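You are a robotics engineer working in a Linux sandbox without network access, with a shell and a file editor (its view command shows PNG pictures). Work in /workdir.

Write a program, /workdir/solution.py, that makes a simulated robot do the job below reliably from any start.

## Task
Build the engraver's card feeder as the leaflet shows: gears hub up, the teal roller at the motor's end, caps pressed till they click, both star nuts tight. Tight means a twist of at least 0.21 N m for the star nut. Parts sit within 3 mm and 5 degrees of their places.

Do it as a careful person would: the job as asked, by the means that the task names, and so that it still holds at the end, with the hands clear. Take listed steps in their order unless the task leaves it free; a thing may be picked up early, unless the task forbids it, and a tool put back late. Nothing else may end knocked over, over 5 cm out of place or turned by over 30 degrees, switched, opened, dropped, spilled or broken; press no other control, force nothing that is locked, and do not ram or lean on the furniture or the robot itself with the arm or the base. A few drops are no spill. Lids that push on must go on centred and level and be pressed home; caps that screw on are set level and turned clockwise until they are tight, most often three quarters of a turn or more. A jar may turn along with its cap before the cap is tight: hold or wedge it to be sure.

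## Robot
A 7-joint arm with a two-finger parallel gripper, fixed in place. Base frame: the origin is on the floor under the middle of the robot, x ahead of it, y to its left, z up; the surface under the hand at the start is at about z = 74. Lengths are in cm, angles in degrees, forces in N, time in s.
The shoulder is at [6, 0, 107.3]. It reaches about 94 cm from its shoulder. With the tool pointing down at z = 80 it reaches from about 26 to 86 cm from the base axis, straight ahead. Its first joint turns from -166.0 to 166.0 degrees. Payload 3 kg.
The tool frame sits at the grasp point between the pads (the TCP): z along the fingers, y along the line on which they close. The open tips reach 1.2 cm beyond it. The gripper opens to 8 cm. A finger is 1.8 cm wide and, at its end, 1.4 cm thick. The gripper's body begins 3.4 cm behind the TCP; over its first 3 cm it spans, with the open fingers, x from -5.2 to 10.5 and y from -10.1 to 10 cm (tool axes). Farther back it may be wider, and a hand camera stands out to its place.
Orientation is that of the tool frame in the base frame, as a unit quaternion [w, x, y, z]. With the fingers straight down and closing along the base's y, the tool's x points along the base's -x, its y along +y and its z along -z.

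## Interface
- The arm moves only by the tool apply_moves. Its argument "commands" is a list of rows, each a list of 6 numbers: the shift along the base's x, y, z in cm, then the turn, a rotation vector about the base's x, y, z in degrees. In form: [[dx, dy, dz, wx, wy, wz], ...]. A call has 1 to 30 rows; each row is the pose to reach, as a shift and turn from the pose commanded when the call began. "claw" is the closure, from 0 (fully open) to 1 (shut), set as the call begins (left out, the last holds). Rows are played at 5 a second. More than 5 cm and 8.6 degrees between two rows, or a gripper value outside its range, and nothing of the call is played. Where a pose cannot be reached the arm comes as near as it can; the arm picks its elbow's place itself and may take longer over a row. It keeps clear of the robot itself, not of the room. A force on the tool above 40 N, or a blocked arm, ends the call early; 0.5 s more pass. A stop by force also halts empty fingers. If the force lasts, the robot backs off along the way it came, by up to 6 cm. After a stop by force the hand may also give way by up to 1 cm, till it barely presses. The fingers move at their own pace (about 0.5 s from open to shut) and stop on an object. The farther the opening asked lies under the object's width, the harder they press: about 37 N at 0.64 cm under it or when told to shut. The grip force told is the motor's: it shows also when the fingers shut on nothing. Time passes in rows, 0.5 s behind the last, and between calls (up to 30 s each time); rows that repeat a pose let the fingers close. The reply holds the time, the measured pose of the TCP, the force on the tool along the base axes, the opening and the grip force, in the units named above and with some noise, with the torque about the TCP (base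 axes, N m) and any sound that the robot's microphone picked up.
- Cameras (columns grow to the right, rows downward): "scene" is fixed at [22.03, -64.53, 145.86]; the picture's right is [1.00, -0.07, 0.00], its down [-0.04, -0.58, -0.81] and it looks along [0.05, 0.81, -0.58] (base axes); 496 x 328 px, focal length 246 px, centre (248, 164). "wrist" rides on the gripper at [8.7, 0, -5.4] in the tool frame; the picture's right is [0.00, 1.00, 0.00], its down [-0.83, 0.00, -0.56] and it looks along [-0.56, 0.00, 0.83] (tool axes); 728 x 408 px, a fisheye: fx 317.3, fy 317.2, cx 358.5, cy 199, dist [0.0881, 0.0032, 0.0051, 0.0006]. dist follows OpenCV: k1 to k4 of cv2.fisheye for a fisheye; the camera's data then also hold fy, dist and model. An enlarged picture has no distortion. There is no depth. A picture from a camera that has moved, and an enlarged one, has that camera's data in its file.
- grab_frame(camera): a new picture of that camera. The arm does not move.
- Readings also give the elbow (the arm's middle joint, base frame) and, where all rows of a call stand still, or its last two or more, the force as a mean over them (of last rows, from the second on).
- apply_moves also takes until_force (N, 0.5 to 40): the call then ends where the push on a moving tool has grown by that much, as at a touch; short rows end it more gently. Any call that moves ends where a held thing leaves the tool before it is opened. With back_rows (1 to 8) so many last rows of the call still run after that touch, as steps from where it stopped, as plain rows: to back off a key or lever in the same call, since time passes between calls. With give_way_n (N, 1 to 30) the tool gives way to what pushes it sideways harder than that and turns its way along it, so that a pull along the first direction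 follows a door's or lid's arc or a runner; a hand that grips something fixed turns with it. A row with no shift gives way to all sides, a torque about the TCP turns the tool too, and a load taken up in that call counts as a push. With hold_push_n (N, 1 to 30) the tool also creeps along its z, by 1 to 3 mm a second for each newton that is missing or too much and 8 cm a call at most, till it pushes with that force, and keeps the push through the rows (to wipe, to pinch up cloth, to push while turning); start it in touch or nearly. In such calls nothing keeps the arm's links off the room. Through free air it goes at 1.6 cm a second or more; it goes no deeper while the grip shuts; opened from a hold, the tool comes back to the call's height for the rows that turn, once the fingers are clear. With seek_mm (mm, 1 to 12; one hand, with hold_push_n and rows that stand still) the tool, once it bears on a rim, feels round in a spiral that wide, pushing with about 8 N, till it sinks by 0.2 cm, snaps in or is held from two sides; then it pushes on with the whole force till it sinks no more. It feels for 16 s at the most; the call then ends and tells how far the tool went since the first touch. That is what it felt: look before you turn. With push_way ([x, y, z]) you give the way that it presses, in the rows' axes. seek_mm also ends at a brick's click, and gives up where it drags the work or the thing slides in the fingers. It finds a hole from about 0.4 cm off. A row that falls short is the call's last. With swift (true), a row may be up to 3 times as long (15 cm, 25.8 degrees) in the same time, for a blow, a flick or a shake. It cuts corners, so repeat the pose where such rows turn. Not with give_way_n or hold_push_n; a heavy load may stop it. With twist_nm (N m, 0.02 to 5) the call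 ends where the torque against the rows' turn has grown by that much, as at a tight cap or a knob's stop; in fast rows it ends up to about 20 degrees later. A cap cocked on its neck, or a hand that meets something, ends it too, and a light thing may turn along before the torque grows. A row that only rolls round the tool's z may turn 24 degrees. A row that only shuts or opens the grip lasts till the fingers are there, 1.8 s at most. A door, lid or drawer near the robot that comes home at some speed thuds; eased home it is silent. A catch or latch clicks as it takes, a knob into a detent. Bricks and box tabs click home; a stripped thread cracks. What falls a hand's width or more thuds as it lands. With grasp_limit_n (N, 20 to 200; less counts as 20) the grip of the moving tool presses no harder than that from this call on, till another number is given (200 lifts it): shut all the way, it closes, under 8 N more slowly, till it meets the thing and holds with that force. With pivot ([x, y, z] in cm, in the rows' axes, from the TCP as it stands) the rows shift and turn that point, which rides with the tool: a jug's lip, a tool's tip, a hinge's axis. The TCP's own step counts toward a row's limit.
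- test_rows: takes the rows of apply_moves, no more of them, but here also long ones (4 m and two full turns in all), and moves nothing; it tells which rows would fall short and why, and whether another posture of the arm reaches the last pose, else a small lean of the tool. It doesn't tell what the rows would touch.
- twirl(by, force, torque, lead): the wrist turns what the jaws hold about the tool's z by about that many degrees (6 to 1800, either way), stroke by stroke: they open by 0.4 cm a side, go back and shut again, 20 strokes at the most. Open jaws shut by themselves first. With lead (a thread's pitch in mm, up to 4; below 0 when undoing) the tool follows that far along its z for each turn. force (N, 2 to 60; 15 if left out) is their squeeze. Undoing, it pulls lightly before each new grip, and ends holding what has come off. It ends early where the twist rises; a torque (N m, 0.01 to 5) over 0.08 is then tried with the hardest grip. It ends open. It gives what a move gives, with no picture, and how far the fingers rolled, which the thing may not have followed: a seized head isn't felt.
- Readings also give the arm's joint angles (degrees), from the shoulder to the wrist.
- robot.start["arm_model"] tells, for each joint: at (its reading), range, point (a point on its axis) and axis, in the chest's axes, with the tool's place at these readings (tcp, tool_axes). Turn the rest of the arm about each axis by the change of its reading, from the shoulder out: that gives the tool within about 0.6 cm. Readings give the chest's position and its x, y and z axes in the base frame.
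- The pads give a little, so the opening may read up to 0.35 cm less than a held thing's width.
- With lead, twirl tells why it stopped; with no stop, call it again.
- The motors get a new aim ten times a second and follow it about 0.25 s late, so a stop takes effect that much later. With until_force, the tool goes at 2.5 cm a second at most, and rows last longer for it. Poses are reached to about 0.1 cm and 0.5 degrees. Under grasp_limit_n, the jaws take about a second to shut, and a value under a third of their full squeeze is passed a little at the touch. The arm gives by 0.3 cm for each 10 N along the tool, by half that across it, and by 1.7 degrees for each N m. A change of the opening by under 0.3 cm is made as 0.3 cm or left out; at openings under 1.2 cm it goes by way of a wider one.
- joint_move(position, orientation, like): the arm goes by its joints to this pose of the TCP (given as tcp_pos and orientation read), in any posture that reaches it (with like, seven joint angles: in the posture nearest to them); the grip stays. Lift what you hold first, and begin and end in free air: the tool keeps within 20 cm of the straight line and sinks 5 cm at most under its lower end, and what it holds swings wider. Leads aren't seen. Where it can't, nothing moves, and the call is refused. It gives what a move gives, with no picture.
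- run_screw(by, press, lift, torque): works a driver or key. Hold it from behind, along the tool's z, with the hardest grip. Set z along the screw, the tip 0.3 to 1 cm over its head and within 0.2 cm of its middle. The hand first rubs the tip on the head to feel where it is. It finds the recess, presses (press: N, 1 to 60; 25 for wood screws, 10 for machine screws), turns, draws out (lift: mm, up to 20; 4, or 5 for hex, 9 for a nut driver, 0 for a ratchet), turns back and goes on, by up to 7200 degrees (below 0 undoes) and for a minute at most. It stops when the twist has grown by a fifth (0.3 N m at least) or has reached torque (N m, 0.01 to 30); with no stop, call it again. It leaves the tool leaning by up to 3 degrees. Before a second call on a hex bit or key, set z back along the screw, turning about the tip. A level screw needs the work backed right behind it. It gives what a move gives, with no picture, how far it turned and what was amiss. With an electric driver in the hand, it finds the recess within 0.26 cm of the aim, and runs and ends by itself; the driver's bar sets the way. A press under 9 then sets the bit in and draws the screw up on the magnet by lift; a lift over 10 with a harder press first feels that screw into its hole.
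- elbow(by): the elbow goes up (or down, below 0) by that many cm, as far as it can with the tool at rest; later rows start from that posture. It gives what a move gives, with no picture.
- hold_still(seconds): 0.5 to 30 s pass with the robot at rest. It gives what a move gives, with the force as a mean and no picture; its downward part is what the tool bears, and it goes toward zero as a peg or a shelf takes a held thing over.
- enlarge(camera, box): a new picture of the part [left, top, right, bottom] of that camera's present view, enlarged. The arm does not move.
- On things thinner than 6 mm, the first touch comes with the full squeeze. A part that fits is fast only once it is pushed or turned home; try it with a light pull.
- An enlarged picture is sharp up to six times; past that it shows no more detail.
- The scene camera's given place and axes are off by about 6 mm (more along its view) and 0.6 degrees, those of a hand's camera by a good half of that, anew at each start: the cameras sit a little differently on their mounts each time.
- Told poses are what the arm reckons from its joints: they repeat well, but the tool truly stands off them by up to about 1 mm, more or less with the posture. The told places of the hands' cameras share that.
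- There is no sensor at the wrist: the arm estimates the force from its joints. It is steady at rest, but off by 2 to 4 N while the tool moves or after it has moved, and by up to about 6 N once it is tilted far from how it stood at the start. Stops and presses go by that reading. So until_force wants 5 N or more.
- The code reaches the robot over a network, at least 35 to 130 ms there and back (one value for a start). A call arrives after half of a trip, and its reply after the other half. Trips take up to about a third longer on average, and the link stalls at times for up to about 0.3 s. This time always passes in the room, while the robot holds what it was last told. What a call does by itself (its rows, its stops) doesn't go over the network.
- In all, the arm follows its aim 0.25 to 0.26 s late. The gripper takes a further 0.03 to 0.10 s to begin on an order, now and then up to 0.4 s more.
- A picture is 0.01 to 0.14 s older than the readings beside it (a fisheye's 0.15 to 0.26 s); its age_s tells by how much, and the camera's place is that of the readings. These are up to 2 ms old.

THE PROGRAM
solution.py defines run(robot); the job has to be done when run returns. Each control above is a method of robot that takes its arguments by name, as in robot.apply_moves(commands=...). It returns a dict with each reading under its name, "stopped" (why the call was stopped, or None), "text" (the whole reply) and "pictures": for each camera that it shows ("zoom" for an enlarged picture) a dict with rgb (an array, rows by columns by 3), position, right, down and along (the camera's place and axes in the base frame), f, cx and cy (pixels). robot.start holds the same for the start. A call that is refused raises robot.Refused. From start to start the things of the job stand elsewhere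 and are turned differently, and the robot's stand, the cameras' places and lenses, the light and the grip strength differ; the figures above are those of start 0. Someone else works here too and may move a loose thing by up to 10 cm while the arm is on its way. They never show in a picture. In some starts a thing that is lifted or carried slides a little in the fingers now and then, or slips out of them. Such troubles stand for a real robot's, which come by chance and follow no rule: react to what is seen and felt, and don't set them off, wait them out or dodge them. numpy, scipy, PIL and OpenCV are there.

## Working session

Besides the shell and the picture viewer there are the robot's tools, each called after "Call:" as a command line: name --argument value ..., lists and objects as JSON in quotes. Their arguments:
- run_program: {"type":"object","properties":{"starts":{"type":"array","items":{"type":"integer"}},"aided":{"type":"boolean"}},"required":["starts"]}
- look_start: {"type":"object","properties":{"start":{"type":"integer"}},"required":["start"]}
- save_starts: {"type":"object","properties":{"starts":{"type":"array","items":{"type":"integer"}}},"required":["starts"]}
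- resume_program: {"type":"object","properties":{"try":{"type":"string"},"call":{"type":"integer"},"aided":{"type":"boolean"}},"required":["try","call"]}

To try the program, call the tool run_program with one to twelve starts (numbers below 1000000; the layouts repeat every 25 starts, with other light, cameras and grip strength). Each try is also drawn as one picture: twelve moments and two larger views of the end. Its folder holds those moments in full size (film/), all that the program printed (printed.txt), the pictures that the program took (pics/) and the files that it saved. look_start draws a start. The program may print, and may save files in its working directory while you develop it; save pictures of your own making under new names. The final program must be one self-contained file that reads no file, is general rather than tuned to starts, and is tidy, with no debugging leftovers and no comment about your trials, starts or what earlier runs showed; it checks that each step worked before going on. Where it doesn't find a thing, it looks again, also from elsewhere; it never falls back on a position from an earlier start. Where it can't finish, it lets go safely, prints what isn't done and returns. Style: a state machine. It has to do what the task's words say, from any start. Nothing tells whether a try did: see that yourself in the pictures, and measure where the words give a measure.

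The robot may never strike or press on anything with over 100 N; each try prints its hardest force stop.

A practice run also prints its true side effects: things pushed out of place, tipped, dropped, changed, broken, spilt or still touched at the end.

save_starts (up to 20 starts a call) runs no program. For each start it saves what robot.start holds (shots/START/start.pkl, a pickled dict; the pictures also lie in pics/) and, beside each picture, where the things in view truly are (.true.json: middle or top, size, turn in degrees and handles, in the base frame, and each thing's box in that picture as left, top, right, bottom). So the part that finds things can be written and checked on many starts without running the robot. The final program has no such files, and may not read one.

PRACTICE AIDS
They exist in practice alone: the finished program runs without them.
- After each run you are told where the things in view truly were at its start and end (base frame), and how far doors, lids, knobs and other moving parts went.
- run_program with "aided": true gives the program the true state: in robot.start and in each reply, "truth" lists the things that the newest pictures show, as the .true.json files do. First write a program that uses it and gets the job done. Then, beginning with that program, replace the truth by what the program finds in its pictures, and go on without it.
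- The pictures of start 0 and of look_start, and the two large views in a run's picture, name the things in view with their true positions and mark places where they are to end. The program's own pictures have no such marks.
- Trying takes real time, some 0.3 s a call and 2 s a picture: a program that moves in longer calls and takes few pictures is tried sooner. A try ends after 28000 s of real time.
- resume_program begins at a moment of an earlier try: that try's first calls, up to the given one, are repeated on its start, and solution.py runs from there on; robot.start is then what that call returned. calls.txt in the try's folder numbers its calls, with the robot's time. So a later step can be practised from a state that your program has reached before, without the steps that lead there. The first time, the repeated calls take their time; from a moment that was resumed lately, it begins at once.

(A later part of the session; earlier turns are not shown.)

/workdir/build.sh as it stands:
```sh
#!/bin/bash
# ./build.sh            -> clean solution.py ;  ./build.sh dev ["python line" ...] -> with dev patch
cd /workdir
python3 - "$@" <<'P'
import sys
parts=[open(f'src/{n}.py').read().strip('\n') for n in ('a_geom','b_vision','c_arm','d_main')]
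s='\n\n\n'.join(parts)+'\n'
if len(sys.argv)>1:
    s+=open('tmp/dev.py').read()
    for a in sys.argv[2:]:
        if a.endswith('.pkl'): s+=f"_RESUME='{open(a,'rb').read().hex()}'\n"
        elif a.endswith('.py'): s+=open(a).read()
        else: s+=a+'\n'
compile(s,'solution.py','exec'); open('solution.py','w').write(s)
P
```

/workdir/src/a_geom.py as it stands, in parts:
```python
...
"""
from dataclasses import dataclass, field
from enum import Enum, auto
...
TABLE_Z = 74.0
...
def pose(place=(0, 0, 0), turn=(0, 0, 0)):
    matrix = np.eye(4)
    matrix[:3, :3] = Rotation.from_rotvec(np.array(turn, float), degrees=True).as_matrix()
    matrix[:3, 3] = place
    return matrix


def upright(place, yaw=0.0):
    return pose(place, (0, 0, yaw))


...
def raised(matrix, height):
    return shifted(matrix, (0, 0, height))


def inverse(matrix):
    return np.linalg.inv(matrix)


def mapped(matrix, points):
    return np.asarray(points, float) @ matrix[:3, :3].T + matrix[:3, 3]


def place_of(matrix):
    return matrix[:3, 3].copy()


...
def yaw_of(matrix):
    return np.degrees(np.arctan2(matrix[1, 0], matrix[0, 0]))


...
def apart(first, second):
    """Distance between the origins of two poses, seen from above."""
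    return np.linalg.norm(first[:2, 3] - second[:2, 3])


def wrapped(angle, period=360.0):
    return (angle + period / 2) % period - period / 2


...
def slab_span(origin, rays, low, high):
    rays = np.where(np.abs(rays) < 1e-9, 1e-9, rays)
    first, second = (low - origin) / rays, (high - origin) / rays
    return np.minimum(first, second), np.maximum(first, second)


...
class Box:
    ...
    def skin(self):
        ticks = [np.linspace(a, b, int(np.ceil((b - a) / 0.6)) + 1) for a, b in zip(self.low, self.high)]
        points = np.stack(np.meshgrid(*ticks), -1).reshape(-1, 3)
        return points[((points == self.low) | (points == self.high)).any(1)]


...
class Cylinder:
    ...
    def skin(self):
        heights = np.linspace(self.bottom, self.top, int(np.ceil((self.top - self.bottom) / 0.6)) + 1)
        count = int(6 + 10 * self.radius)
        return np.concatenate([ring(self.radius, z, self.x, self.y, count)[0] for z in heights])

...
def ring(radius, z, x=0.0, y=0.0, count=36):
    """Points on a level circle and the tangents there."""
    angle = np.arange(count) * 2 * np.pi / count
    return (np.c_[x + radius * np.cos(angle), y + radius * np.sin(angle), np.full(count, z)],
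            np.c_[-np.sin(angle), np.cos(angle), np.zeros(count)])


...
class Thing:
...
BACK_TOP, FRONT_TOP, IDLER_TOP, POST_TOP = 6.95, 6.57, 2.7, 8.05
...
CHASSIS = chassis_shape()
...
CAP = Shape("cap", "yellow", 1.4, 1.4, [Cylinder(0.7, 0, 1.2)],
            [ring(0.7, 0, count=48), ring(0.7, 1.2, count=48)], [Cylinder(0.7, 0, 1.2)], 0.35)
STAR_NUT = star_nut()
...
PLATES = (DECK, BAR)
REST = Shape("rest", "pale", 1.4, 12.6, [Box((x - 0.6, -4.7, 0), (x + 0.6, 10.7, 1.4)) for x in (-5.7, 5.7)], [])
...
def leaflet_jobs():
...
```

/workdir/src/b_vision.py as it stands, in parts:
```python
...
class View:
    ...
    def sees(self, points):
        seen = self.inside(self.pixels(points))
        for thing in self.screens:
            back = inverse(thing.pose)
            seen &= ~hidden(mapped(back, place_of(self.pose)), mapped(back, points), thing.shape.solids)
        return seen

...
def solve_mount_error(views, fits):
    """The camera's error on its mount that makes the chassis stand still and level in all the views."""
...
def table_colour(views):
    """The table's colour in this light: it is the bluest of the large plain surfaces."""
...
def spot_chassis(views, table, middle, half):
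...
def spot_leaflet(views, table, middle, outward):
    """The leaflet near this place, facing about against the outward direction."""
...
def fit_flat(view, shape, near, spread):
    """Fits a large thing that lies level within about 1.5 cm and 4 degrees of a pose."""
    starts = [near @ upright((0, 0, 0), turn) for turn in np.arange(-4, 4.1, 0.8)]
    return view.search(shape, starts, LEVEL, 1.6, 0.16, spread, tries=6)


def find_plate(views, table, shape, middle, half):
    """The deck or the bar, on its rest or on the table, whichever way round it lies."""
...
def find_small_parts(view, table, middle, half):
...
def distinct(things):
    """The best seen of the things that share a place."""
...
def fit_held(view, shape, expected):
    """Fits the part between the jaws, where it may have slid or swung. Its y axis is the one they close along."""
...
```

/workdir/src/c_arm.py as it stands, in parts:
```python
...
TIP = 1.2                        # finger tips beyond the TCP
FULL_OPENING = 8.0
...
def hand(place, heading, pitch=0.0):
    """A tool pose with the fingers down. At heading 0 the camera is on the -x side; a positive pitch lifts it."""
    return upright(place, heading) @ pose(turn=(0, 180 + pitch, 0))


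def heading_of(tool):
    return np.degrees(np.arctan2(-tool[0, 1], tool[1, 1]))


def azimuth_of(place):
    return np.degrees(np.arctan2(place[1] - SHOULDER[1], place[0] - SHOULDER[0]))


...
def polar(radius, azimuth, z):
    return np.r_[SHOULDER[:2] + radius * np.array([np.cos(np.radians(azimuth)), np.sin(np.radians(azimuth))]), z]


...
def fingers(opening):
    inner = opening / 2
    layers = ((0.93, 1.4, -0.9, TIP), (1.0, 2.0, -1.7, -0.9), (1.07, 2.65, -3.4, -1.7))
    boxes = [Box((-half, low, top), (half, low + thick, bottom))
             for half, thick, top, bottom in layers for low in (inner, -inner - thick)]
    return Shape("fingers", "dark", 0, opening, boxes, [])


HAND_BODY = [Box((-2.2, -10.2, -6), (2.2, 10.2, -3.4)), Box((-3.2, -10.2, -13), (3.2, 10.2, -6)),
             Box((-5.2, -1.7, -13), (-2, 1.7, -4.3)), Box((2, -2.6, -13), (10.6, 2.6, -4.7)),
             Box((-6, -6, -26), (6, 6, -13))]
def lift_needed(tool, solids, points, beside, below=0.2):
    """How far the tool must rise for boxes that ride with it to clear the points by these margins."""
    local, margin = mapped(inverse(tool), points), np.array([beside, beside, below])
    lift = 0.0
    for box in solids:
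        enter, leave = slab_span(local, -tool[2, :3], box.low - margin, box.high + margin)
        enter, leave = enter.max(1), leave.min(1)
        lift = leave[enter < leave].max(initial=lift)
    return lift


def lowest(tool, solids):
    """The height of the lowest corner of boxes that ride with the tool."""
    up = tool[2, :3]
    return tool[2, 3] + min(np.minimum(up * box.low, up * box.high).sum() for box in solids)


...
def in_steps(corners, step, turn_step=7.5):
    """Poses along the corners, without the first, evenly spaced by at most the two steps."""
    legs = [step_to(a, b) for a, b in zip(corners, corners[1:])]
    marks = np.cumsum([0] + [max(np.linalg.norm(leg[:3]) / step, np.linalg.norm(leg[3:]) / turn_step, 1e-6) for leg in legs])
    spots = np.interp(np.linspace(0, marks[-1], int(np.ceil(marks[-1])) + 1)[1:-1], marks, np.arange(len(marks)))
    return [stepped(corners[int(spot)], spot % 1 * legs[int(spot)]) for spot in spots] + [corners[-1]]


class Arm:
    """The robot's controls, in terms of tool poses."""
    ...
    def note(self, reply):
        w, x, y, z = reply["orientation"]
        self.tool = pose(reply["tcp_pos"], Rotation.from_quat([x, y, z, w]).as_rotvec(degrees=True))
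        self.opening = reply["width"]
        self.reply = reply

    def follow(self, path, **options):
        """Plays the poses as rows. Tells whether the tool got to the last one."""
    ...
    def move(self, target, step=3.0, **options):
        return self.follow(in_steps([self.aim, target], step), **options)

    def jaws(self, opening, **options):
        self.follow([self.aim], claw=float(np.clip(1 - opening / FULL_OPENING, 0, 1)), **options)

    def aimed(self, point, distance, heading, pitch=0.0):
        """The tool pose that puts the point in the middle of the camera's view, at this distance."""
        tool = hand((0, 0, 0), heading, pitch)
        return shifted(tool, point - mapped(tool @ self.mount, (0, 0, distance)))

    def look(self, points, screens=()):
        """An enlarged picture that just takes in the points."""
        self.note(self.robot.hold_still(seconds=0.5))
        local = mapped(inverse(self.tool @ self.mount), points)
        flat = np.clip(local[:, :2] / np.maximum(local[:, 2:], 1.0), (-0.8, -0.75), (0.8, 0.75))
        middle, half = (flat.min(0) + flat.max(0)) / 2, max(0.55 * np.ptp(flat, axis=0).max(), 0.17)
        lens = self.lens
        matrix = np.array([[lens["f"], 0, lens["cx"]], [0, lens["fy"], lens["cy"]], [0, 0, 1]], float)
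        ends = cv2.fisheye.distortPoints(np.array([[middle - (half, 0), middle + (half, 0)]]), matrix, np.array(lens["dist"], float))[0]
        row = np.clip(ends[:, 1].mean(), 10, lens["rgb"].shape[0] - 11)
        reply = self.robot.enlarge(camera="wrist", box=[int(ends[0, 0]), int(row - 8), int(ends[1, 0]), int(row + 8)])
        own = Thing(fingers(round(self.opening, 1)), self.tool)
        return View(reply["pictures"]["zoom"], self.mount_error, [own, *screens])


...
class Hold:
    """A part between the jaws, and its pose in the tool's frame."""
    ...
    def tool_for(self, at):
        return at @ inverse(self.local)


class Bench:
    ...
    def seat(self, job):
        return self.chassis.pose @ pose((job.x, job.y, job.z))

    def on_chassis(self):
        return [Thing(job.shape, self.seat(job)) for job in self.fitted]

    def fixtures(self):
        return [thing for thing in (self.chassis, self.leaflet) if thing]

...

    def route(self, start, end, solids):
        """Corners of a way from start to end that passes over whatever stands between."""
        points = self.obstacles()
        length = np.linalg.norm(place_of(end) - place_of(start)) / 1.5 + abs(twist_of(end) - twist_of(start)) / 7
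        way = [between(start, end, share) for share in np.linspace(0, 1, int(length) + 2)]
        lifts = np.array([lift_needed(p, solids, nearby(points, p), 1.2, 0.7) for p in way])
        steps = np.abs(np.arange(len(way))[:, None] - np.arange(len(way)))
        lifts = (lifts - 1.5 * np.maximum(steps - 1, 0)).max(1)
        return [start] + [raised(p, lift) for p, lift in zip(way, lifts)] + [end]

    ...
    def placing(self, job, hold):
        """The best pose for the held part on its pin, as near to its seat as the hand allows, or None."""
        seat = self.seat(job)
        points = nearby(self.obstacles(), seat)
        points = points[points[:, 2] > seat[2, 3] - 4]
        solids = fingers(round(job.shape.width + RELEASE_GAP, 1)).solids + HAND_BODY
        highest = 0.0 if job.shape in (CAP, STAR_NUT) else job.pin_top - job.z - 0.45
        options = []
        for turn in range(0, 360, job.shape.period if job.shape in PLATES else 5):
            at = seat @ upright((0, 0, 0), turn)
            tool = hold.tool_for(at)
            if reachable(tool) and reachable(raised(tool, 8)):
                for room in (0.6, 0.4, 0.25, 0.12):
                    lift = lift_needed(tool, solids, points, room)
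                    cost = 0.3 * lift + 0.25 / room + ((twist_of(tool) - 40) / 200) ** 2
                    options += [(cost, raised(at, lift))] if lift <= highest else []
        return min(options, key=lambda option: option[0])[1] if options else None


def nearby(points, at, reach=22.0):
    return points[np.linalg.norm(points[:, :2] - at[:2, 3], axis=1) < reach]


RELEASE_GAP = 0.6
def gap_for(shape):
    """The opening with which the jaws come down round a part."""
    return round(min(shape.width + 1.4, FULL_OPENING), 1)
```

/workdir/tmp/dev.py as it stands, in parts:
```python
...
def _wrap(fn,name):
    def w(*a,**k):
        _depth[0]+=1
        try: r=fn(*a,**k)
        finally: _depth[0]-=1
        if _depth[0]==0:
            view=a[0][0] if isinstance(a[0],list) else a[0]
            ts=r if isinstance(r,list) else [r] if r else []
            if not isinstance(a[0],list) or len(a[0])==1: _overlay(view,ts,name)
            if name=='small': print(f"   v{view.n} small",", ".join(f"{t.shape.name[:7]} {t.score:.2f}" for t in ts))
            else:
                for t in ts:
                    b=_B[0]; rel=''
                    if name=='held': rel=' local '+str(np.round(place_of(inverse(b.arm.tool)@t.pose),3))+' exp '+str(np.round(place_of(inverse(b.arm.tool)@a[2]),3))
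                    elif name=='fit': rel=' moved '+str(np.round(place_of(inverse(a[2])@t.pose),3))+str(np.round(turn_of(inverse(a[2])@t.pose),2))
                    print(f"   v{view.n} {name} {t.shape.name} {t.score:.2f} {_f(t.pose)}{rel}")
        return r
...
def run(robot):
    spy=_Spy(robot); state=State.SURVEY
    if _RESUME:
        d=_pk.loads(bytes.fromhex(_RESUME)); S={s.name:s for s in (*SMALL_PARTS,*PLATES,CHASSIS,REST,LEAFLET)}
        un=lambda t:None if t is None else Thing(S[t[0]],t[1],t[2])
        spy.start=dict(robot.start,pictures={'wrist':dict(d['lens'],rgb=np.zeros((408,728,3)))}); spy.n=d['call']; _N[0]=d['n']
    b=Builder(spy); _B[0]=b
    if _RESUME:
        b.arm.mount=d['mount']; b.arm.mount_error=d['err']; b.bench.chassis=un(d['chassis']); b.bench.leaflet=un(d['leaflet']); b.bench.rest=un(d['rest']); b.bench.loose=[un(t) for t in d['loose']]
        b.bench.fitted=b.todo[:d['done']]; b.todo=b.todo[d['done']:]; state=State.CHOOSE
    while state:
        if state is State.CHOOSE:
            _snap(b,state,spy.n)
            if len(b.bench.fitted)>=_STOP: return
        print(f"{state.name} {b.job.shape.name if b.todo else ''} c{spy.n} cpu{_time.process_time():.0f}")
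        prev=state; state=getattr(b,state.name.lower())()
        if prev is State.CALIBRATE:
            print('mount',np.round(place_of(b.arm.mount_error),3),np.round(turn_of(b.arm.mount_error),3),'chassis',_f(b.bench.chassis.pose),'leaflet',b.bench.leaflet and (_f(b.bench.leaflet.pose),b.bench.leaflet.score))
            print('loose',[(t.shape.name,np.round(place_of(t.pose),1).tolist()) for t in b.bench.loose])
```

```bash
cd /workdir && python3 - <<'E'
s=open('/workdir/src/c_arm.py').read()
s=s.replace('''        enter, leave = slab_span(local, -tool[2, :3], box.low - margin, box.high + margin)
''','''        high_enough = local[points[:, 2] > lowest(tool, [box]) - beside - below]
        enter, leave = slab_span(high_enough, -tool[2, :3], box.low - margin, box.high + margin)
''')
s=s.replace('''        lifts = np.array([lift_needed(p, solids, nearby(points, p), 1.2, 0.7) for p in way])
''','''        if low:
            way = [raised(p, min(start[2, 3], end[2, 3]) - p[2, 3]) for p in way]
        lifts = np.array([lift_needed(p, solids, nearby(points, p), 1.2, 0.55) for p in way])
        lifts[[0, -1]] = np.maximum(lifts[[0, -1]], (start[2, 3] - way[0][2, 3], end[2, 3] - way[-1][2, 3]))
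''').replace("def route(self, start, end, solids):","def route(self, start, end, solids, low):")
s=s.replace("        points = points[points[:, 2] > seat[2, 3] - 4]\n","")
s=s.replace('''    def look(self, points, screens=()):
        """An enlarged picture that just takes in the points."""
        self.note(self.robot.hold_still(seconds=0.5))
''','''    def look(self, points, screens=()):
        """An enlarged picture that just takes in the points."""
        if not self.steady:
            self.note(self.robot.hold_still(seconds=0.5))
            self.steady = True
''').replace('''        self.reply = reply
''','''        self.reply = reply
        self.steady = False
''')
open('/workdir/src/c_arm.py','w').write(s)
E
cat > src/d_main.py <<'E'
# ---------------------------------------------------------------- the job

CARRY_HEIGHT = 3.0       # of a carried part over the table
SURVEY_Z = 113.0


class State(Enum):
    SURVEY = auto()      # find the chassis and the leaflet
    CALIBRATE = auto()   # find the camera's error on its mount, then the loose parts
    CHOOSE = auto()      # pick the part for the next step of the leaflet
    SEARCH = auto()      # look for a part that is not where it was
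    LOCATE = auto()      # look at the part from close by
    GRASP = auto()
    CARRY = auto()
    ALIGN = auto()       # measure the chassis and the held part from over the pin
    THREAD = auto()      # lower the part onto its pin
    PRESS = auto()       # click a cap home
    TIGHTEN = auto()     # screw a star nut tight
    RELEASE = auto()
    CHECK = auto()       # see that the part sits in its place
    FINISH = auto()


class Builder:
    def __init__(self, robot):
        self.arm, self.bench = Arm(robot), Bench()
        self.todo = leaflet_jobs()
        self.views = []                          # of the last sweep over the table
        self.part = self.hold = self.target = None
        self.last_place = None                   # where the wanted part was last known to be
        self.visits = Counter()                  # of each state, since the last part was fitted

    @property
    def job(self):
        return self.todo[0]

    def run(self):
        state = State.SURVEY
        while state:
            state = self.step(state)

    def step(self, state):
        self.visits[state] += 1
        if self.visits[state] > 6:
            return State.FINISH
        return getattr(self, state.name.lower())()

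    # ---- moving and looking

    def travel(self, target, opening=None):
        width = max(opening or 0, self.arm.opening)
        solids = fingers(round(width, 1)).solids + HAND_BODY + (self.hold.solids() if self.hold else [])
        corners = self.bench.route(self.arm.aim, target, solids, low=self.hold is not None)
        options = {} if opening is None else {"claw": 1 - opening / FULL_OPENING}
        return self.arm.follow(in_steps(corners, 3.0 if self.hold else 4.5), **options)

    def rise_to(self, z):
        return self.arm.move(raised(self.arm.aim, max(0.0, z - self.arm.aim[2, 3])))

    def sweep(self, offset):
        azimuths = np.arange(-45, 106, 30) + offset
        if azimuth_of(place_of(self.arm.tool)) > azimuths.mean():
            azimuths = azimuths[::-1]
        self.rise_to(SURVEY_Z)
        self.views = []
        for azimuth in azimuths:
            self.travel(hand(polar(48, azimuth, SURVEY_Z), azimuth), FULL_OPENING)
            self.views.append(self.arm.look([polar(35, azimuth, TABLE_Z), polar(93, azimuth, TABLE_Z)]))

    def take_stock(self, views, middle, half):
        """Puts what these views show in place of what was thought to lie there."""
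        bench, table = self.bench, table_colour(views)
        found = []
        for view in views:
            view.screens += bench.fixtures()
            found += find_small_parts(view, table, *((middle, half) if len(views) == 1 else (mapped(view.pose, (0, 0, 52)), 38)))
        wanted = [job.shape for job in self.todo]
        plates = [find_plate(views, table, shape, middle, half + 10) for shape in PLATES if shape in wanted]
        found = distinct(found) + [thing for thing in plates if thing]

        def outdated(thing):
            if thing.shape in PLATES and any(other.shape is thing.shape for other in found):
                return True
            in_view = np.abs(thing.pose[:2, 3] - middle[:2]).max() < half - 3 and any(view.sees(thing.skin()).mean() > 0.9 for view in views)
            return in_view or any(apart(thing.pose, other.pose) < 1.5 for other in found)

        bench.loose = [thing for thing in bench.loose if not outdated(thing)] + found
        return found

    def still_holding(self):
        if self.arm.opening > self.job.shape.width - 0.6:
            return True
        self.hold, self.last_place = None, place_of(self.arm.tool)
        return False

    # ---- the states

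    def survey(self):
        self.sweep((0, -12, 12)[(self.visits[State.SURVEY] - 1) % 3])
        bench, table = self.bench, table_colour(self.views)
        bench.chassis = spot_chassis(self.views, table, (35, 15), 75)
        if bench.chassis is None:
            return State.SURVEY
        middle = place_of(bench.chassis.pose)
        bench.leaflet = spot_leaflet(self.views, table, middle, azimuth_of(middle))
        return State.CALIBRATE if bench.leaflet or self.visits[State.SURVEY] > 2 else State.SURVEY

    def calibrate(self):
        bench, arm = self.bench, self.arm
        views, fits = [], []
        for twist, pitch in ((-60, 10), (0, 28), (70, 10), (150, 20)):
            middle = mapped(bench.chassis.pose, (0, 0, 2.5))
            self.travel(arm.aimed(middle, 30, azimuth_of(middle) + twist, pitch))
            view = arm.look(bench.chassis.skin())
            fit = fit_flat(view, CHASSIS, bench.chassis.pose, (1, 1, 0.5, 0.5, 0.5, 5))
            if fit.score > 0.7:
                views.append(view)
                fits.append(fit)
        if len(fits) < 3:
            return State.SURVEY
        arm.mount_error, bench.chassis.pose = solve_mount_error(views, fits)
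        for view in self.views:
            view.pose = view.told @ arm.mount_error
        self.take_stock(self.views, np.array([35, 15]), 70)
        plates = [thing for shape in PLATES for thing in bench.loose if thing.shape is shape]
        if len(plates) == 2:
            side = np.sign(mapped(inverse(plates[0].pose), place_of(plates[1].pose))[1])
            bench.rest = Thing(REST, upright((*plates[0].pose[:2, 3], TABLE_Z), yaw_of(plates[0].pose) + 90 - 90 * side))
        return State.CHOOSE

    def choose(self):
        if not self.todo:
            return State.FINISH
        parts = [thing for thing in self.bench.loose if thing.shape is self.job.shape]
        if not parts:
            return State.SEARCH
        self.part = min(parts, key=lambda thing: apart(thing.pose, self.bench.chassis.pose))
        return State.LOCATE

    def search(self):
        arm = self.arm
        if self.last_place is None:
            self.sweep((12, -12, 0)[self.visits[State.SEARCH] % 3])
            self.take_stock(self.views, np.array([35, 15]), 70)
        else:
            middle, self.last_place = np.r_[self.last_place[:2], TABLE_Z], None
            self.travel(arm.aimed(middle, 34, azimuth_of(middle), 10), FULL_OPENING)
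            self.take_stock([arm.look(middle + ring(22, 0)[0])], middle, 22)
        return State.CHOOSE

    def best_grasp(self):
        grasps = self.bench.grasps(self.part)
        fitting = (g for g in grasps[:8] if self.bench.placing(self.job, hold_in(g, self.part)) is not None)
        return next(fitting, grasps[0])

    def locate(self):
        shape, middle = self.job.shape, self.part.middle()
        height, half = (17, 13) if shape in PLATES else (8, 6)
        self.travel(raised(self.bench.grasps(self.part)[0], height), FULL_OPENING)
        found = self.take_stock([self.arm.look(middle + ring(half, 0)[0])], middle, half + 3)
        found = [thing for thing in found if thing.shape is shape and apart(thing.pose, self.part.pose) < 3]
        if not found:
            self.bench.loose = [thing for thing in self.bench.loose if thing is not self.part]
            self.last_place = middle
            return State.SEARCH
        self.part = found[0]
        return State.GRASP

    def grasp(self):
        arm, shape = self.arm, self.job.shape
        grasp = self.best_grasp()
        if self.travel(raised(grasp, CARRY_HEIGHT), gap_for(shape)) and arm.move(grasp, 0.8, until_force=12):
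            arm.jaws(0)
            if -0.4 < arm.opening - shape.width < 0.25:
                self.hold = hold_in(arm.tool, self.part)
                self.bench.loose.remove(self.part)
                arm.move(raised(arm.aim, CARRY_HEIGHT), 1.5)
                return State.CARRY
            arm.jaws(gap_for(shape))
        self.rise_to(grasp[2, 3] + CARRY_HEIGHT)
        return State.LOCATE

    def hover(self):
        """The tool pose that holds the part over its pin and over all the others."""
        z = self.bench.chassis.pose[2, 3] + max(self.job.pin_top + 1.8, POST_TOP + 0.8)
        return self.hold.tool_for(raised(self.target, z - self.target[2, 3]))

    def carry(self):
        if not self.still_holding():
            return State.SEARCH
        self.target = self.bench.placing(self.job, self.hold)
        tool = self.hover()
        if self.job.shape in PLATES:
            tool = raised(tool @ pose((0, 7, 0)), 3)
        self.travel(tool)
        return State.ALIGN if self.still_holding() else State.SEARCH

    def align(self):
        bench, arm, job = self.bench, self.arm, self.job
        held = Thing(job.shape, arm.tool @ self.hold.local)
        view = arm.look(bench.chassis.skin(), bench.on_chassis() + [held])
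        chassis = view.fit(CHASSIS, bench.chassis.pose, (1, 1, 0.05, 0.1, 0.1, 3), 0.15)
        view = arm.look(held.skin())
        held = fit_held(view, job.shape, arm.tool @ self.hold.local)
        if not self.still_holding():
            return State.SEARCH
        if min(chassis.score, held.score) < 0.6:
            return State.FINISH
        bench.chassis.pose = chassis.pose
        self.hold.local = inverse(arm.tool) @ held.pose
        self.target = bench.placing(job, self.hold)
        return State.THREAD

    def thread(self):
        bench, arm, job = self.bench, self.arm, self.job
        end = self.hold.tool_for(self.target)
        entry = bench.chassis.pose[2, 3] + job.pin_top - self.target[2, 3]
        self.travel(self.hover())
        arm.move(raised(end, entry + 0.4), 1.5, until_force=12)
        entered = arm.move(raised(end, max(entry - 0.5, 0.1)), 0.15, until_force=10)
        if not self.still_holding():
            return State.SEARCH
        if job.shape is CAP:
            return State.PRESS
        if job.shape is STAR_NUT:
            return State.TIGHTEN
        if not entered:
            self.rise_to(self.hover()[2, 3])
            return State.CARRY
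        arm.move(raised(end, 0.1), 0.4, until_force=10)
        return State.RELEASE

    def press(self):
        return State.RELEASE

    def tighten(self):
        return State.RELEASE

    def release(self):
        self.arm.jaws(self.job.shape.width + RELEASE_GAP)
        self.hold = None
        self.rise_to(self.bench.chassis.pose[2, 3] + POST_TOP + 1.5 + TIP)
        return State.CHECK

    def check(self):
        bench, arm, job = self.bench, self.arm, self.job
        arm.jaws(FULL_OPENING)
        seated = Thing(job.shape, raised(self.target, bench.seat(job)[2, 3] - self.target[2, 3]))
        view = arm.look(np.r_[seated.skin(), seated.middle() + ring(3, 0)[0]], bench.on_chassis() + [bench.chassis])
        view.fit(job.shape, seated.pose, (0.1, 0.1, 0.5, 2, 2, 5 if job.shape.period else 0.01), 0.15)
        bench.fitted.append(self.todo.pop(0))
        self.visits.clear()
        return State.CHOOSE

    def finish(self):
        self.arm.move(raised(self.arm.aim, 10))


def hold_in(tool, thing):
    """How the thing sits once the jaws have closed on it and drawn it to their middle."""
    at = thing.pose
    turn = heading_of(tool) - yaw_of(at)
    at = at @ upright((0, 0, 0), wrapped(turn, 180) if thing.shape in PLATES else turn)
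    local = inverse(tool) @ at
    local[1, 3] = 0
    return Hold(thing.shape, local)


def run(robot):
    Builder(robot).run()
E
sed -i 's/^from dataclasses import/from collections import Counter\nfrom dataclasses import/' src/a_geom.py
sed -i 's/prev=state; state=getattr(b,state.name.lower())()/prev=state; state=b.step(state)/' tmp/dev.py
python3 - <<'E'
s=open('/workdir/tmp/dev.py').read()
s=s.replace('''        print(f"{state.name} {b.job.shape.name if b.todo else ''} c{spy.n} cpu{_time.process_time():.0f}")''','''        print(f"{state.name} {b.job.shape.name if b.todo and state is State.CHOOSE else ''} c{spy.n}",end=' | ' if state.name in('CHOOSE','GRASP','CARRY','THREAD','RELEASE') and not _VERB else '\\n' if _VERB else ' ')''')
s=s.replace("            if name=='small': print(","            if name=='small' and len(ts)>4: pass\n            elif name=='small': print(")
s=s.replace("            print('loose',","            print('loose',len(b.bench.loose),")
open('/workdir/tmp/dev.py','w').write(s)
E
./build.sh dev "_STOP=14; _VERB=False"
```

```text
(no output)
```

Call:
run_program --starts '[3]'

```text
start 3: the program ran to its end; ended at 475 s after 311 calls; force stops 0; side effects: none; picture: runs/014_start3/film.png
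truly, at the start (base frame, cm): feeder chassis middle [48.4, 39.1, 78.1], turned 168.0 degrees; feeder deck middle [33.2, 65.2, 75.7], turned -41.0 degrees; bearing bar middle [38.3, 71.1, 75.8], turned -41.0 degrees; drive gear middle [32.9, 50.7, 74.6], turned -29.0 degrees; drive roller middle [42.9, 15.6, 75.1], turned 150.0 degrees; cleaning roller middle [69.1, 23.0, 75.1], turned -74.0 degrees; drive gear middle [26.1, 47.1, 74.6], turned -43.0 degrees; drive roller middle [62.6, 13.0, 75.1], turned -137.0 degrees; pinch roller middle [56.9, 7.5, 75.1], turned -128.0 degrees; drive gear middle [15.0, 63.3, 74.6], turned 8.0 degrees; drive roller middle [64.7, 5.5, 75.1], turned -39.0 degrees; pinch roller middle [57.6, 24.5, 75.1], turned -49.0 degrees; idler gear middle [28.3, 55.4, 74.6], turned 61.0 degrees; spacer sleeve middle [30.8, 35.5, 75.2], turned 53.0 degrees; idler gear middle [20.1, 45.1, 74.6], turned 178.0 degrees; spacer sleeve middle [71.2, 8.0, 75.2], turned 176.0 degrees
truly, at the end (base frame, cm): feeder chassis middle [48.4, 39.1, 78.1], turned 168.0 degrees; feeder deck middle [48.8, 41.0, 77.2], turned 168.0 degrees; bearing bar middle [38.3, 71.1, 75.8], turned -41.0 degrees; drive gear middle [54.1, 38.5, 76.0], turned 10.0 degrees; drive roller middle [54.0, 38.6, 78.6], turned -133.0 degrees; cleaning roller middle [54.6, 41.1, 78.5], turned -31.0 degrees; drive gear middle [48.5, 39.8, 76.0], turned -31.0 degrees; drive roller middle [48.5, 39.8, 78.6], turned -84.0 degrees; pinch roller middle [43.7, 43.5, 78.5], turned -76.0 degrees; drive gear middle [43.1, 41.0, 76.0], turned 26.0 degrees; drive roller middle [43.1, 41.0, 78.6], turned 48.0 degrees; pinch roller middle [49.1, 42.3, 78.5], turned -16.0 degrees; idler gear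 middle [51.3, 39.2, 76.0], turned -42.0 degrees; spacer sleeve middle [57.3, 37.9, 78.7], turned -12.0 degrees; idler gear middle [45.8, 40.4, 76.0], turned 91.0 degrees; spacer sleeve middle [39.8, 41.8, 78.8], turned -71.0 degrees
 | LOCATE  c211    v47 small spacer  0.89
GRASP  c214 | CARRY  c218 | ALIGN  c219    v48 fit chassis 0.85 [48.37 39.20 74.05] yaw 167.1 lean 0.3 moved [-0.005 -0.131  0.017][-0.22 -0.02 -0.11]
   v49 held spacer sleeve 0.98 [57.35 37.76 83.92] yaw 137.3 lean 0.7 local [-0.005 -0.004  2.175] exp [-0.033  0.     2.214]
THREAD  c222 | RELEASE  c226 | CHECK  c228    v50 fit spacer sleeve 0.93 [57.29 37.90 77.43] yaw 12.1 lean 0.1 moved [-0.007  0.024  0.001][ 0.26 -0.22 -0.  ]
CHOOSE spacer sleeve c231 | LOCATE  c231    v51 small star nu 0.96, spacer  0.88
GRASP  c234 | CARRY  c238 | ALIGN  c239    v52 fit chassis 0.91 [48.31 39.08 74.02] yaw 167.2 lean 0.4 moved [ 0.028  0.135 -0.035][ 0.1 -0.   0.1]
   v53 held spacer sleeve 0.96 [39.75 41.82 83.84] yaw 141.9 lean 0.5 local [ 0.004 -0.01   2.139] exp [0.005 0.    2.181]
THREAD  c242 | RELEASE  c246 | CHECK  c248    v54 fit spacer sleeve 0.88 [39.68 41.79 77.43] yaw 142.2 lean 0.3 moved [ 0.042 -0.028 -0.008][-0.13 -0.15 -0.  ]
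CHOOSE teal roller c251 | LOCATE  c251    v55 small cap 1.00, cap 1.00, teal ro 0.99
GRASP  c254 | CARRY  c258 | ALIGN  c259    v56 fit chassis 0.88 [48.34 39.19 74.04] yaw 167.3 lean 0.3 moved [ 0.    -0.115  0.021][-0.09 -0.05  0.02]
   v57 held teal roller 0.96 [54.51 40.96 82.92] yaw 77.2 lean 0.4 local [ 0.016 -0.01   1.989] exp [-0.031 -0.     2.023]
THREAD  c262 | RELEASE  c266 | CHECK  c268    v58 fit teal roller 1.00 [54.51 41.14 77.38] yaw 82.3 lean 0.3 moved [-0.027  0.022 -0.025][-0.07  0.02  0.  ]
CHOOSE red roller c271 | LOCATE  c271    v59 small red rol 0.99, star nu 0.90
GRASP  c274 | CARRY  c278 | ALIGN  c279    v60 fit chassis 0.89 [48.31 39.14 74.01] yaw 167.3 lean 0.4 moved [ 0.013  0.056 -0.03 ][ 0.14 -0.    0.  ]
   v61 held red roller 0.96 [49.02 42.40 82.91] yaw 82.0 lean 0.5 local [0.014 0.039 1.985] exp [-0.003  0.     2.001]
THREAD  c282 | RELEASE  c286 | CHECK  c288    v62 fit red roller 0.99 [49.06 42.36 77.39] yaw 82.3 lean 0.9 moved [ 0.003 -0.014  0.006][-0.08  0.53  0.  ]
CHOOSE red roller c291 | LOCATE  c291    v63 small red rol 0.99
GRASP  c294 | CARRY  c298 | ALIGN  c299    v64 fit chassis 0.90 [48.31 39.09 74.00] yaw 167.3 lean 0.5 moved [-0.012  0.049 -0.013][ 0.08 -0.03  0.07]
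   v65 held red roller 0.99 [43.61 43.54 82.89] yaw 77.2 lean 0.5 local [0.011 0.014 2.013] exp [-0.025 -0.     2.046]
THREAD  c302 | RELEASE  c306 | CHECK  c308    v66 fit red roller 0.98 [43.59 43.57 77.34] yaw 82.3 lean 1.8 moved [ 0.034 -0.004 -0.049][-0.01  1.37  0.  ]
```

```bash
cd /workdir && grep -E "flat|mount|fit chassis" runs/014_start3/printed.txt | sed 's/.*\(v[0-9]* f\)/\1/' | cut -c1-150 | head -12; cat > tmp/x2.py <<'E'
def _press(self):
    arm=self.arm; end=self.hold.tool_for(self.target)
    print('seat tcp z',end[2,3])
    for k in range(8):
        ok=arm.move(raised(arm.aim,-0.2),0.2)
        print('   TEXT',[l for l in arm.reply['text'].split('\n') if 'sound' in l.lower() or 'hear' in l.lower() or 'click' in l.lower()])
        if abs(arm.reply['contact_force'][2])>30: break
    return State.RELEASE
Builder.press=_press
def _tighten(self):
    arm=self.arm; end=self.hold.tool_for(self.target)
    print('seat tcp z',end[2,3],'heading',heading_of(arm.tool))
    arm.move(raised(end,0),0.15,until_force=8)
    for k in range(3):
        arm.note(arm.robot.twirl(by=360,force=20,torque=0.3,lead=1.25)); arm.aim=arm.tool
        print('   TEXT',arm.reply['text'][:500].replace('\n',' | '),'heading',heading_of(arm.tool))
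    return State.RELEASE
Builder.tighten=_tighten
E
./build.sh dev runs/014_start3/snap_0311.pkl tmp/x2.py "_STOP=19"
```

```text
v7 flat chassis 0.98 [47.93 39.04 74.17] yaw 167.5 lean 0.5
v8 flat chassis 0.89 [48.20 38.80 74.28] yaw 167.5 lean 0.3
v9 flat chassis 0.93 [48.64 38.87 74.18] yaw 167.4 lean 0.1
v10 flat chassis 0.88 [48.62 39.36 74.25] yaw 167.5 lean 0.4
mount [0.136 0.351 0.263] [0.139 0.07  0.27 ] chassis [48.32 39.12 74.05] yaw 167.3 lean 0.3 leaflet ('[63.50 44.00 74.00] yaw 36.5 lean 59.0', np.flo
v12 fit chassis 0.91 [48.36 39.17 74.02] yaw 167.3 lean 0.3 moved [-0.026 -0.06  -0.034][-0.08 -0.05  0.02]
v16 fit chassis 0.86 [48.35 39.15 74.01] yaw 167.4 lean 0.3 moved [ 0.004  0.021 -0.004][-0.03 -0.1   0.09]
v20 fit chassis 0.85 [48.32 39.12 73.99] yaw 167.4 lean 0.4 moved [ 0.022  0.041 -0.022][ 0.09 -0.01  0.01]
v24 fit chassis 0.86 [48.39 39.15 73.98] yaw 167.3 lean 0.2 moved [-0.059 -0.041 -0.015][-0.16  0.16 -0.12]
v28 fit chassis 0.91 [48.35 39.13 73.98] yaw 167.4 lean 0.2 moved [0.032 0.026 0.006][-0.04 -0.1   0.1 ]
v32 fit chassis 0.93 [48.36 39.17 73.99] yaw 167.3 lean 0.1 moved [-0.002 -0.042  0.003][-0.08  0.19 -0.05]
v36 fit chassis 0.82 [48.33 39.17 74.03] yaw 167.2 lean 0.2 moved [0.029 0.004 0.045][ 0.22 -0.08 -0.09]
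```

Call:
resume_program --try "014_start3" --call 311

```text
start 3: the program ran to its end; ended at 756 s after 169 calls; force stops 0; side effects: none; picture: runs/015_start3/film.png
truly, at the start (base frame, cm): feeder chassis middle [48.4, 39.1, 78.1], turned 168.0 degrees; feeder deck middle [33.2, 65.2, 75.7], turned -41.0 degrees; bearing bar middle [38.3, 71.1, 75.8], turned -41.0 degrees; drive gear middle [32.9, 50.7, 74.6], turned -29.0 degrees; drive roller middle [42.9, 15.6, 75.1], turned 150.0 degrees; cleaning roller middle [69.1, 23.0, 75.1], turned -74.0 degrees; drive gear middle [26.1, 47.1, 74.6], turned -43.0 degrees; drive roller middle [62.6, 13.0, 75.1], turned -137.0 degrees; pinch roller middle [56.9, 7.5, 75.1], turned -128.0 degrees; drive gear middle [15.0, 63.3, 74.6], turned 8.0 degrees; drive roller middle [64.7, 5.5, 75.1], turned -39.0 degrees; pinch roller middle [57.6, 24.5, 75.1], turned -49.0 degrees; idler gear middle [28.3, 55.4, 74.6], turned 61.0 degrees; spacer sleeve middle [30.8, 35.5, 75.2], turned 53.0 degrees; idler gear middle [20.1, 45.1, 74.6], turned 178.0 degrees; spacer sleeve middle [71.2, 8.0, 75.2], turned 176.0 degrees
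truly, at the end (base frame, cm): feeder chassis middle [48.4, 39.1, 78.1], turned 168.0 degrees; feeder deck middle [48.8, 41.0, 77.2], turned 168.0 degrees; bearing bar middle [38.3, 71.1, 75.8], turned -41.0 degrees; drive gear middle [54.1, 38.5, 76.0], turned 10.0 degrees; drive gear middle [48.5, 39.8, 76.0], turned -31.0 degrees; drive roller middle [48.6, 39.8, 78.6], turned -84.0 degrees; pinch roller middle [43.7, 43.5, 78.5], turned -76.0 degrees; drive gear middle [43.1, 41.0, 76.0], turned 26.0 degrees; drive roller middle [43.1, 41.0, 78.6], turned 48.0 degrees; pinch roller middle [49.1, 42.3, 78.5], turned -16.0 degrees; idler gear middle [51.3, 39.2, 76.0], turned -42.0 degrees; spacer sleeve middle [39.8, 41.8, 78.7], turned -71.0 degrees; shaft cap middle [49.1, 42.3, 80.5], turned -76.0 degrees
{'claw': 0.0} -> [46.36, 26.14, 113.03] F[0.4, 0.9, 0.3] w7.98 g0.1 q3 -45 q7 12  
  c436 t670 apply 6 {'claw': 0.0} -> [27.85, 42.74, 113.02] F[0.5, 1.1, -0.8] w7.98 g0.1 q3 -32 q7 8  
  c439 t674 apply 6 {'claw': 0.0} -> [3.56, 48.02, 112.99] F[0.2, 0.0, 0.1] w7.98 g0.0 q3 -17 q7 4  
   v93 small 
   v94 small 
   v95 small star nu 0.96, star nu 0.84
   v96 small star nu 0.97, star nu 0.90
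   v97 small 
   v98 small 
   v93 plate bearing bar 0.99 [38.29 71.10 75.37] yaw 138.7 lean 0.0
CHOOSE cap c441
SEARCH  c441
  c442 t688 apply 1 {} -> [3.42, 47.99, 112.97] F[0.4, -0.3, -0.2] w7.98 g0.1 q3 -17 q7 4  
  c443 t689 apply 3 {'claw': 0.0} -> [-6.47, 46.34, 112.97] F[0.3, 0.3, -0.4] w7.98 g0.2 q3 -12 q7 3  
  c446 t692 apply 6 {'claw': 0.0} -> [18.46, 46.37, 113.06] F[0.8, 0.9, -0.6] w7.98 g0.1 q3 -28 q7 6  
  c449 t696 apply 6 {'claw': 0.0} -> [39.91, 34.11, 112.97] F[-1.5, 0.7, -1.3] w7.98 g0.1 q3 -39 q7 10  
  c452 t699 apply 6 {'claw': 0.0} -> [52.31, 12.43, 113.0] F[1.0, 1.3, -0.4] w7.98 g0.1 q3 -52 q7 15  
  c455 t703 apply 6 {'claw': 0.0} -> [52.43, -12.51, 112.97] F[0.6, 1.7, -1.0] w7.98 g0.1 q3 -59 q7 22  
  c458 t707 apply 6 {'claw': 0.0} -> [39.95, -33.94, 113.05] F[-0.1, -0.3, 0.0] w7.98 g0.0 q3 -63 q7 27  
   v99 small 
   v100 small 
   v101 small star nu 0.96
   v102 small star nu 0.92, star nu 0.91
   v103 small 
   v104 small 
   v99 plate bearing bar 0.96 [38.25 71.07 75.34] yaw 138.7 lean 0.0
CHOOSE cap c460
SEARCH  c460
  c461 t722 apply 1 {} -> [39.95, -33.94, 113.05] F[-0.1, -0.4, 0.0] w7.98 g0.1 q3 -63 q7 27  
  c462 t723 apply 3 {'claw': 0.0} -> [46.25, -26.12, 112.98] F[0.8, -0.8, 0.4] w7.98 g0.0 q3 -62 q7 25  
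  c465 t726 apply 6 {'claw': 0.0} -> [53.91, -2.49, 112.98] F[-0.2, -0.5, 0.1] w7.98 g0.1 q3 -56 q7 19  
  c468 t730 apply 6 {'claw': 0.0} -> [48.78, 21.82, 113.01] F[1.4, 0.6, -0.9] w7.98 g0.1 q3 -47 q7 13  
  c471 t733 apply 6 {'claw': 0.0} -> [32.13, 40.22, 112.99] F[1.2, 0.4, -0.6] w7.98 g0.0 q3 -35 q7 8  
  c474 t736 apply 6 {'claw': 0.0} -> [8.46, 47.87, 113.0] F[-0.8, -0.2, -0.6] w7.98 g0.1 q3 -20 q7 5  
  c477 t740 apply 6 {'claw': 0.0} -> [-15.68, 42.77, 113.0] F[-0.6, 0.9, -0.3] w7.98 g0.1 q3 -8 q7 2  
   v105 small 
   v106 small star nu 0.87
   v107 small star nu 0.97, star nu 0.94
   v108 small 
   v109 small 
   v110 small 
   v105 plate bearing bar 0.99 [38.31 71.10 75.41] yaw 138.8 lean 0.0
CHOOSE cap c479
FINISH  c479
  c480 t756 apply 4 {} -> [-15.8, 42.73, 122.93] F[1.0, 0.2, -0.1] w7.98 g0.2 q3 -14 q7 3
```

```bash
cd /workdir && sed -n 1,75p runs/015_start3/printed.txt | cut -c1-170 | grep -v "TEXT \[\]"; sed -i 's/    b=Builder(spy); _B\[0\]=b/    b=Builder(spy); _B[0]=b\n    import atexit; atexit.register(lambda: print(".\\n"*1500))/' tmp/dev.py
```

```text
CHOOSE cap c311
LOCATE  c311
  c312 t478 apply 8 {'claw': 0.0} -> [66.29, 19.74, 83.52] F[0.9, 1.5, -1.0] w7.98 g0.0 q3 -0 q7 -22  
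   v67 small cap 1.00, cap 1.00
GRASP  c314
  c315 t483 apply 2 {'claw': 0.65} -> [66.2, 19.74, 78.48] F[-0.2, -0.5, 0.5] w2.76 g0.2 q3 -2 q7 -22  
  c316 t484 apply 4 {'until_force': 12} -> [66.24, 19.71, 75.42] F[1.5, 0.3, -0.2] w2.76 g0.0 q3 -1 q7 -22  
  c317 t485 apply 1 {'claw': 1.0} -> [66.23, 19.71, 75.42] F[1.2, 0.7, -0.2] w1.29 g21.8 q3 -1 q7 -23  
  c318 t486 apply 2 {} -> [66.22, 19.73, 78.47] F[0.6, 1.3, -1.3] w1.29 g22.5 q3 -1 q7 -23  
CARRY  c318
  c319 t490 apply 9 {} -> [54.56, 41.06, 84.4] F[1.7, 1.4, -0.5] w1.29 g22.4 q3 10 q7 -36  
ALIGN  c319
   v68 fit chassis 0.88 [48.33 39.13 74.04] yaw 167.4 lean 0.6 moved [-0.011 -0.041  0.043][ 0.06 -0.09  0.03]
   v69 held cap 0.71 [54.56 41.05 82.91] yaw 82.3 lean 0.6 local [0.005 0.005 1.478] exp [0.003 0.    1.513]
THREAD  c322
  c323 t494 apply 1 {} -> [54.57, 41.07, 84.38] F[2.3, 1.2, 0.2] w1.29 g21.8 q3 10 q7 -36  
  c324 t496 apply 2 {'until_force': 12} -> [54.57, 41.24, 82.44] F[0.8, 1.3, 0.5] w1.29 g22.2 q3 10 q7 -36  
  c325 t498 apply 6 {'until_force': 10} -> [54.57, 41.22, 81.55] F[0.5, 1.6, 0.7] w1.29 g21.7 q3 10 q7 -36  
PRESS  c325
seat tcp z 81.15742797720358
  c326 t499 apply 2 {} -> [54.58, 41.22, 81.44] F[0.5, 1.4, 0.5] w1.29 g21.8 q3 10 q7 -36  
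  c327 t500 apply 2 {} -> [54.57, 41.22, 81.3] F[-0.4, 0.3, 4.0] w1.29 g21.8 q3 10 q7 -36  
  c328 t501 apply 2 {} -> [54.57, 41.22, 81.3] F[-1.8, -0.7, 7.2] w1.29 g21.6 q3 10 q7 -36  
  c329 t502 apply 2 {} -> [54.57, 41.21, 81.29] F[-1.3, 0.2, 10.3] w1.29 g21.9 q3 10 q7 -36  
  c330 t503 apply 2 {} -> [54.57, 41.21, 81.28] F[-3.0, -1.1, 14.4] w1.29 g22.3 q3 10 q7 -36  
  c331 t504 apply 2 {} -> [54.59, 41.24, 81.17] F[-3.6, -0.9, 15.7] w1.32 g21.6 q3 10 q7 -36  
  c332 t505 apply 2 {} -> [54.59, 41.25, 81.12] F[-4.5, -1.8, 18.0] w1.29 g22.2 q3 10 q7 -36  
  c333 t506 apply 2 {} -> [54.56, 41.23, 81.04] F[-5.0, -2.2, 20.4] w1.29 g21.9 q3 10 q7 -36  {'heard': 'snap'}
   TEXT ['heard: snap']
RELEASE  c333
  c334 t508 apply 1 {'claw': 0.75} -> [54.6, 41.34, 81.0] F[0.1, 1.6, 0.0] w2.01 g0.0 q3 10 q7 -36  
  c335 t508 apply 2 {} -> [54.5, 41.2, 84.42] F[0.9, 0.3, -0.5] w2.01 g0.0 q3 10 q7 -36  
CHECK  c335
  c336 t510 apply 1 {'claw': 0.0} -> [54.5, 41.18, 84.32] F[0.3, 0.8, -0.2] w7.95 g0.0 q3 10 q7 -36  
   v70 fit cap 0.95 [54.55 41.17 79.69] yaw 82.4 lean 0.5 moved [0.021 0.01  0.008][-0.18 -0.08 -0.  ]
CHOOSE cap c338
LOCATE  c338
  c339 t516 apply 6 {'claw': 0.0} -> [72.04, 25.82, 83.37] F[1.3, 0.6, 0.3] w7.95 g0.1 q3 0 q7 -18  
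   v71 small cap 1.00
GRASP  c341
  c342 t523 apply 2 {'claw': 0.65} -> [72.07, 25.69, 78.41] F[-0.1, 1.0, 1.1] w2.79 g0.1 q3 1 q7 -19  
  c343 t525 apply 4 {'until_force': 12} -> [72.01, 25.76, 75.4] F[0.0, 1.7, -0.5] w2.79 g0.0 q3 0 q7 -18  
  c344 t526 apply 1 {'claw': 1.0} -> [72.0, 25.77, 75.4] F[0.0, 1.7, -0.5] w1.29 g22.4 q3 0 q7 -18  
  c345 t527 apply 2 {} -> [71.98, 25.77, 78.36] F[0.2, 0.4, -0.1] w1.29 g22.3 q3 1 q7 -18  
CARRY  c345
  c346 t530 apply 11 {} -> [49.13, 42.31, 84.37] F[0.6, -0.4, 0.0] w1.29 g22.3 q3 11 q7 -32  
ALIGN  c346
   v72 fit chassis 0.92 [48.35 39.14 74.00] yaw 167.3 lean 0.5 moved [-0.019 -0.019 -0.036][-0.03  0.11 -0.1 ]
   v73 held cap 0.71 [49.16 42.38 82.89] yaw 82.5 lean 0.6 local [-0.057 -0.004  1.476] exp [-0.046  0.     1.481]
THREAD  c349
  c350 t534 apply 1 {} -> [49.15, 42.33, 84.38] F[0.4, -0.3, 0.2] w1.29 g22.3 q3 11 q7 -32  
  c351 t535 apply 2 {'until_force': 12} -> [49.12, 42.33, 82.45] F[-0.4, 0.7, 1.1] w1.29 g22.2 q3 11 q7 -32  
  c352 t537 apply 6 {'until_force': 10} -> [49.07, 42.34, 81.55] F[0.4, -0.1, -0.9] w1.29 g22.1 q3 10 q7 -31  
PRESS  c352
seat tcp z 81.15115029423558
  c353 t538 apply 2 {} -> [49.08, 42.34, 81.32] F[0.8, -0.9, -0.2] w1.29 g22.0 q3 10 q7 -30  
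  c354 t539 apply 2 {} -> [49.1, 42.35, 81.29] F[0.1, -1.5, 3.8] w1.29 g21.8 q3 10 q7 -30  
  c355 t540 apply 2 {} -> [49.11, 42.35, 81.29] F[-1.3, -2.8, 6.1] w1.29 g21.2 q3 10 q7 -30  
  c356 t541 apply 2 {} -> [49.11, 42.35, 81.28] F[-2.6, -4.1, 10.3] w1.29 g22.0 q3 10 q7 -30  
  c357 t542 apply 2 {} -> [49.07, 42.34, 81.15] F[-3.7, -5.7, 13.0] w1.29 g22.1 q3 10 q7 -30  {'heard': 'snap'}
   TEXT ['heard: snap']
  c358 t543 apply 2 {} -> [49.08, 42.35, 81.13] F[-4.0, -6.2, 16.7] w1.29 g22.0 q3 10 q7 -30  
  c359 t544 apply 2 {} -> [49.08, 42.38, 81.03] F[-5.4, -7.0, 18.3] w1.29 g22.1 q3 10 q7 -30  
```

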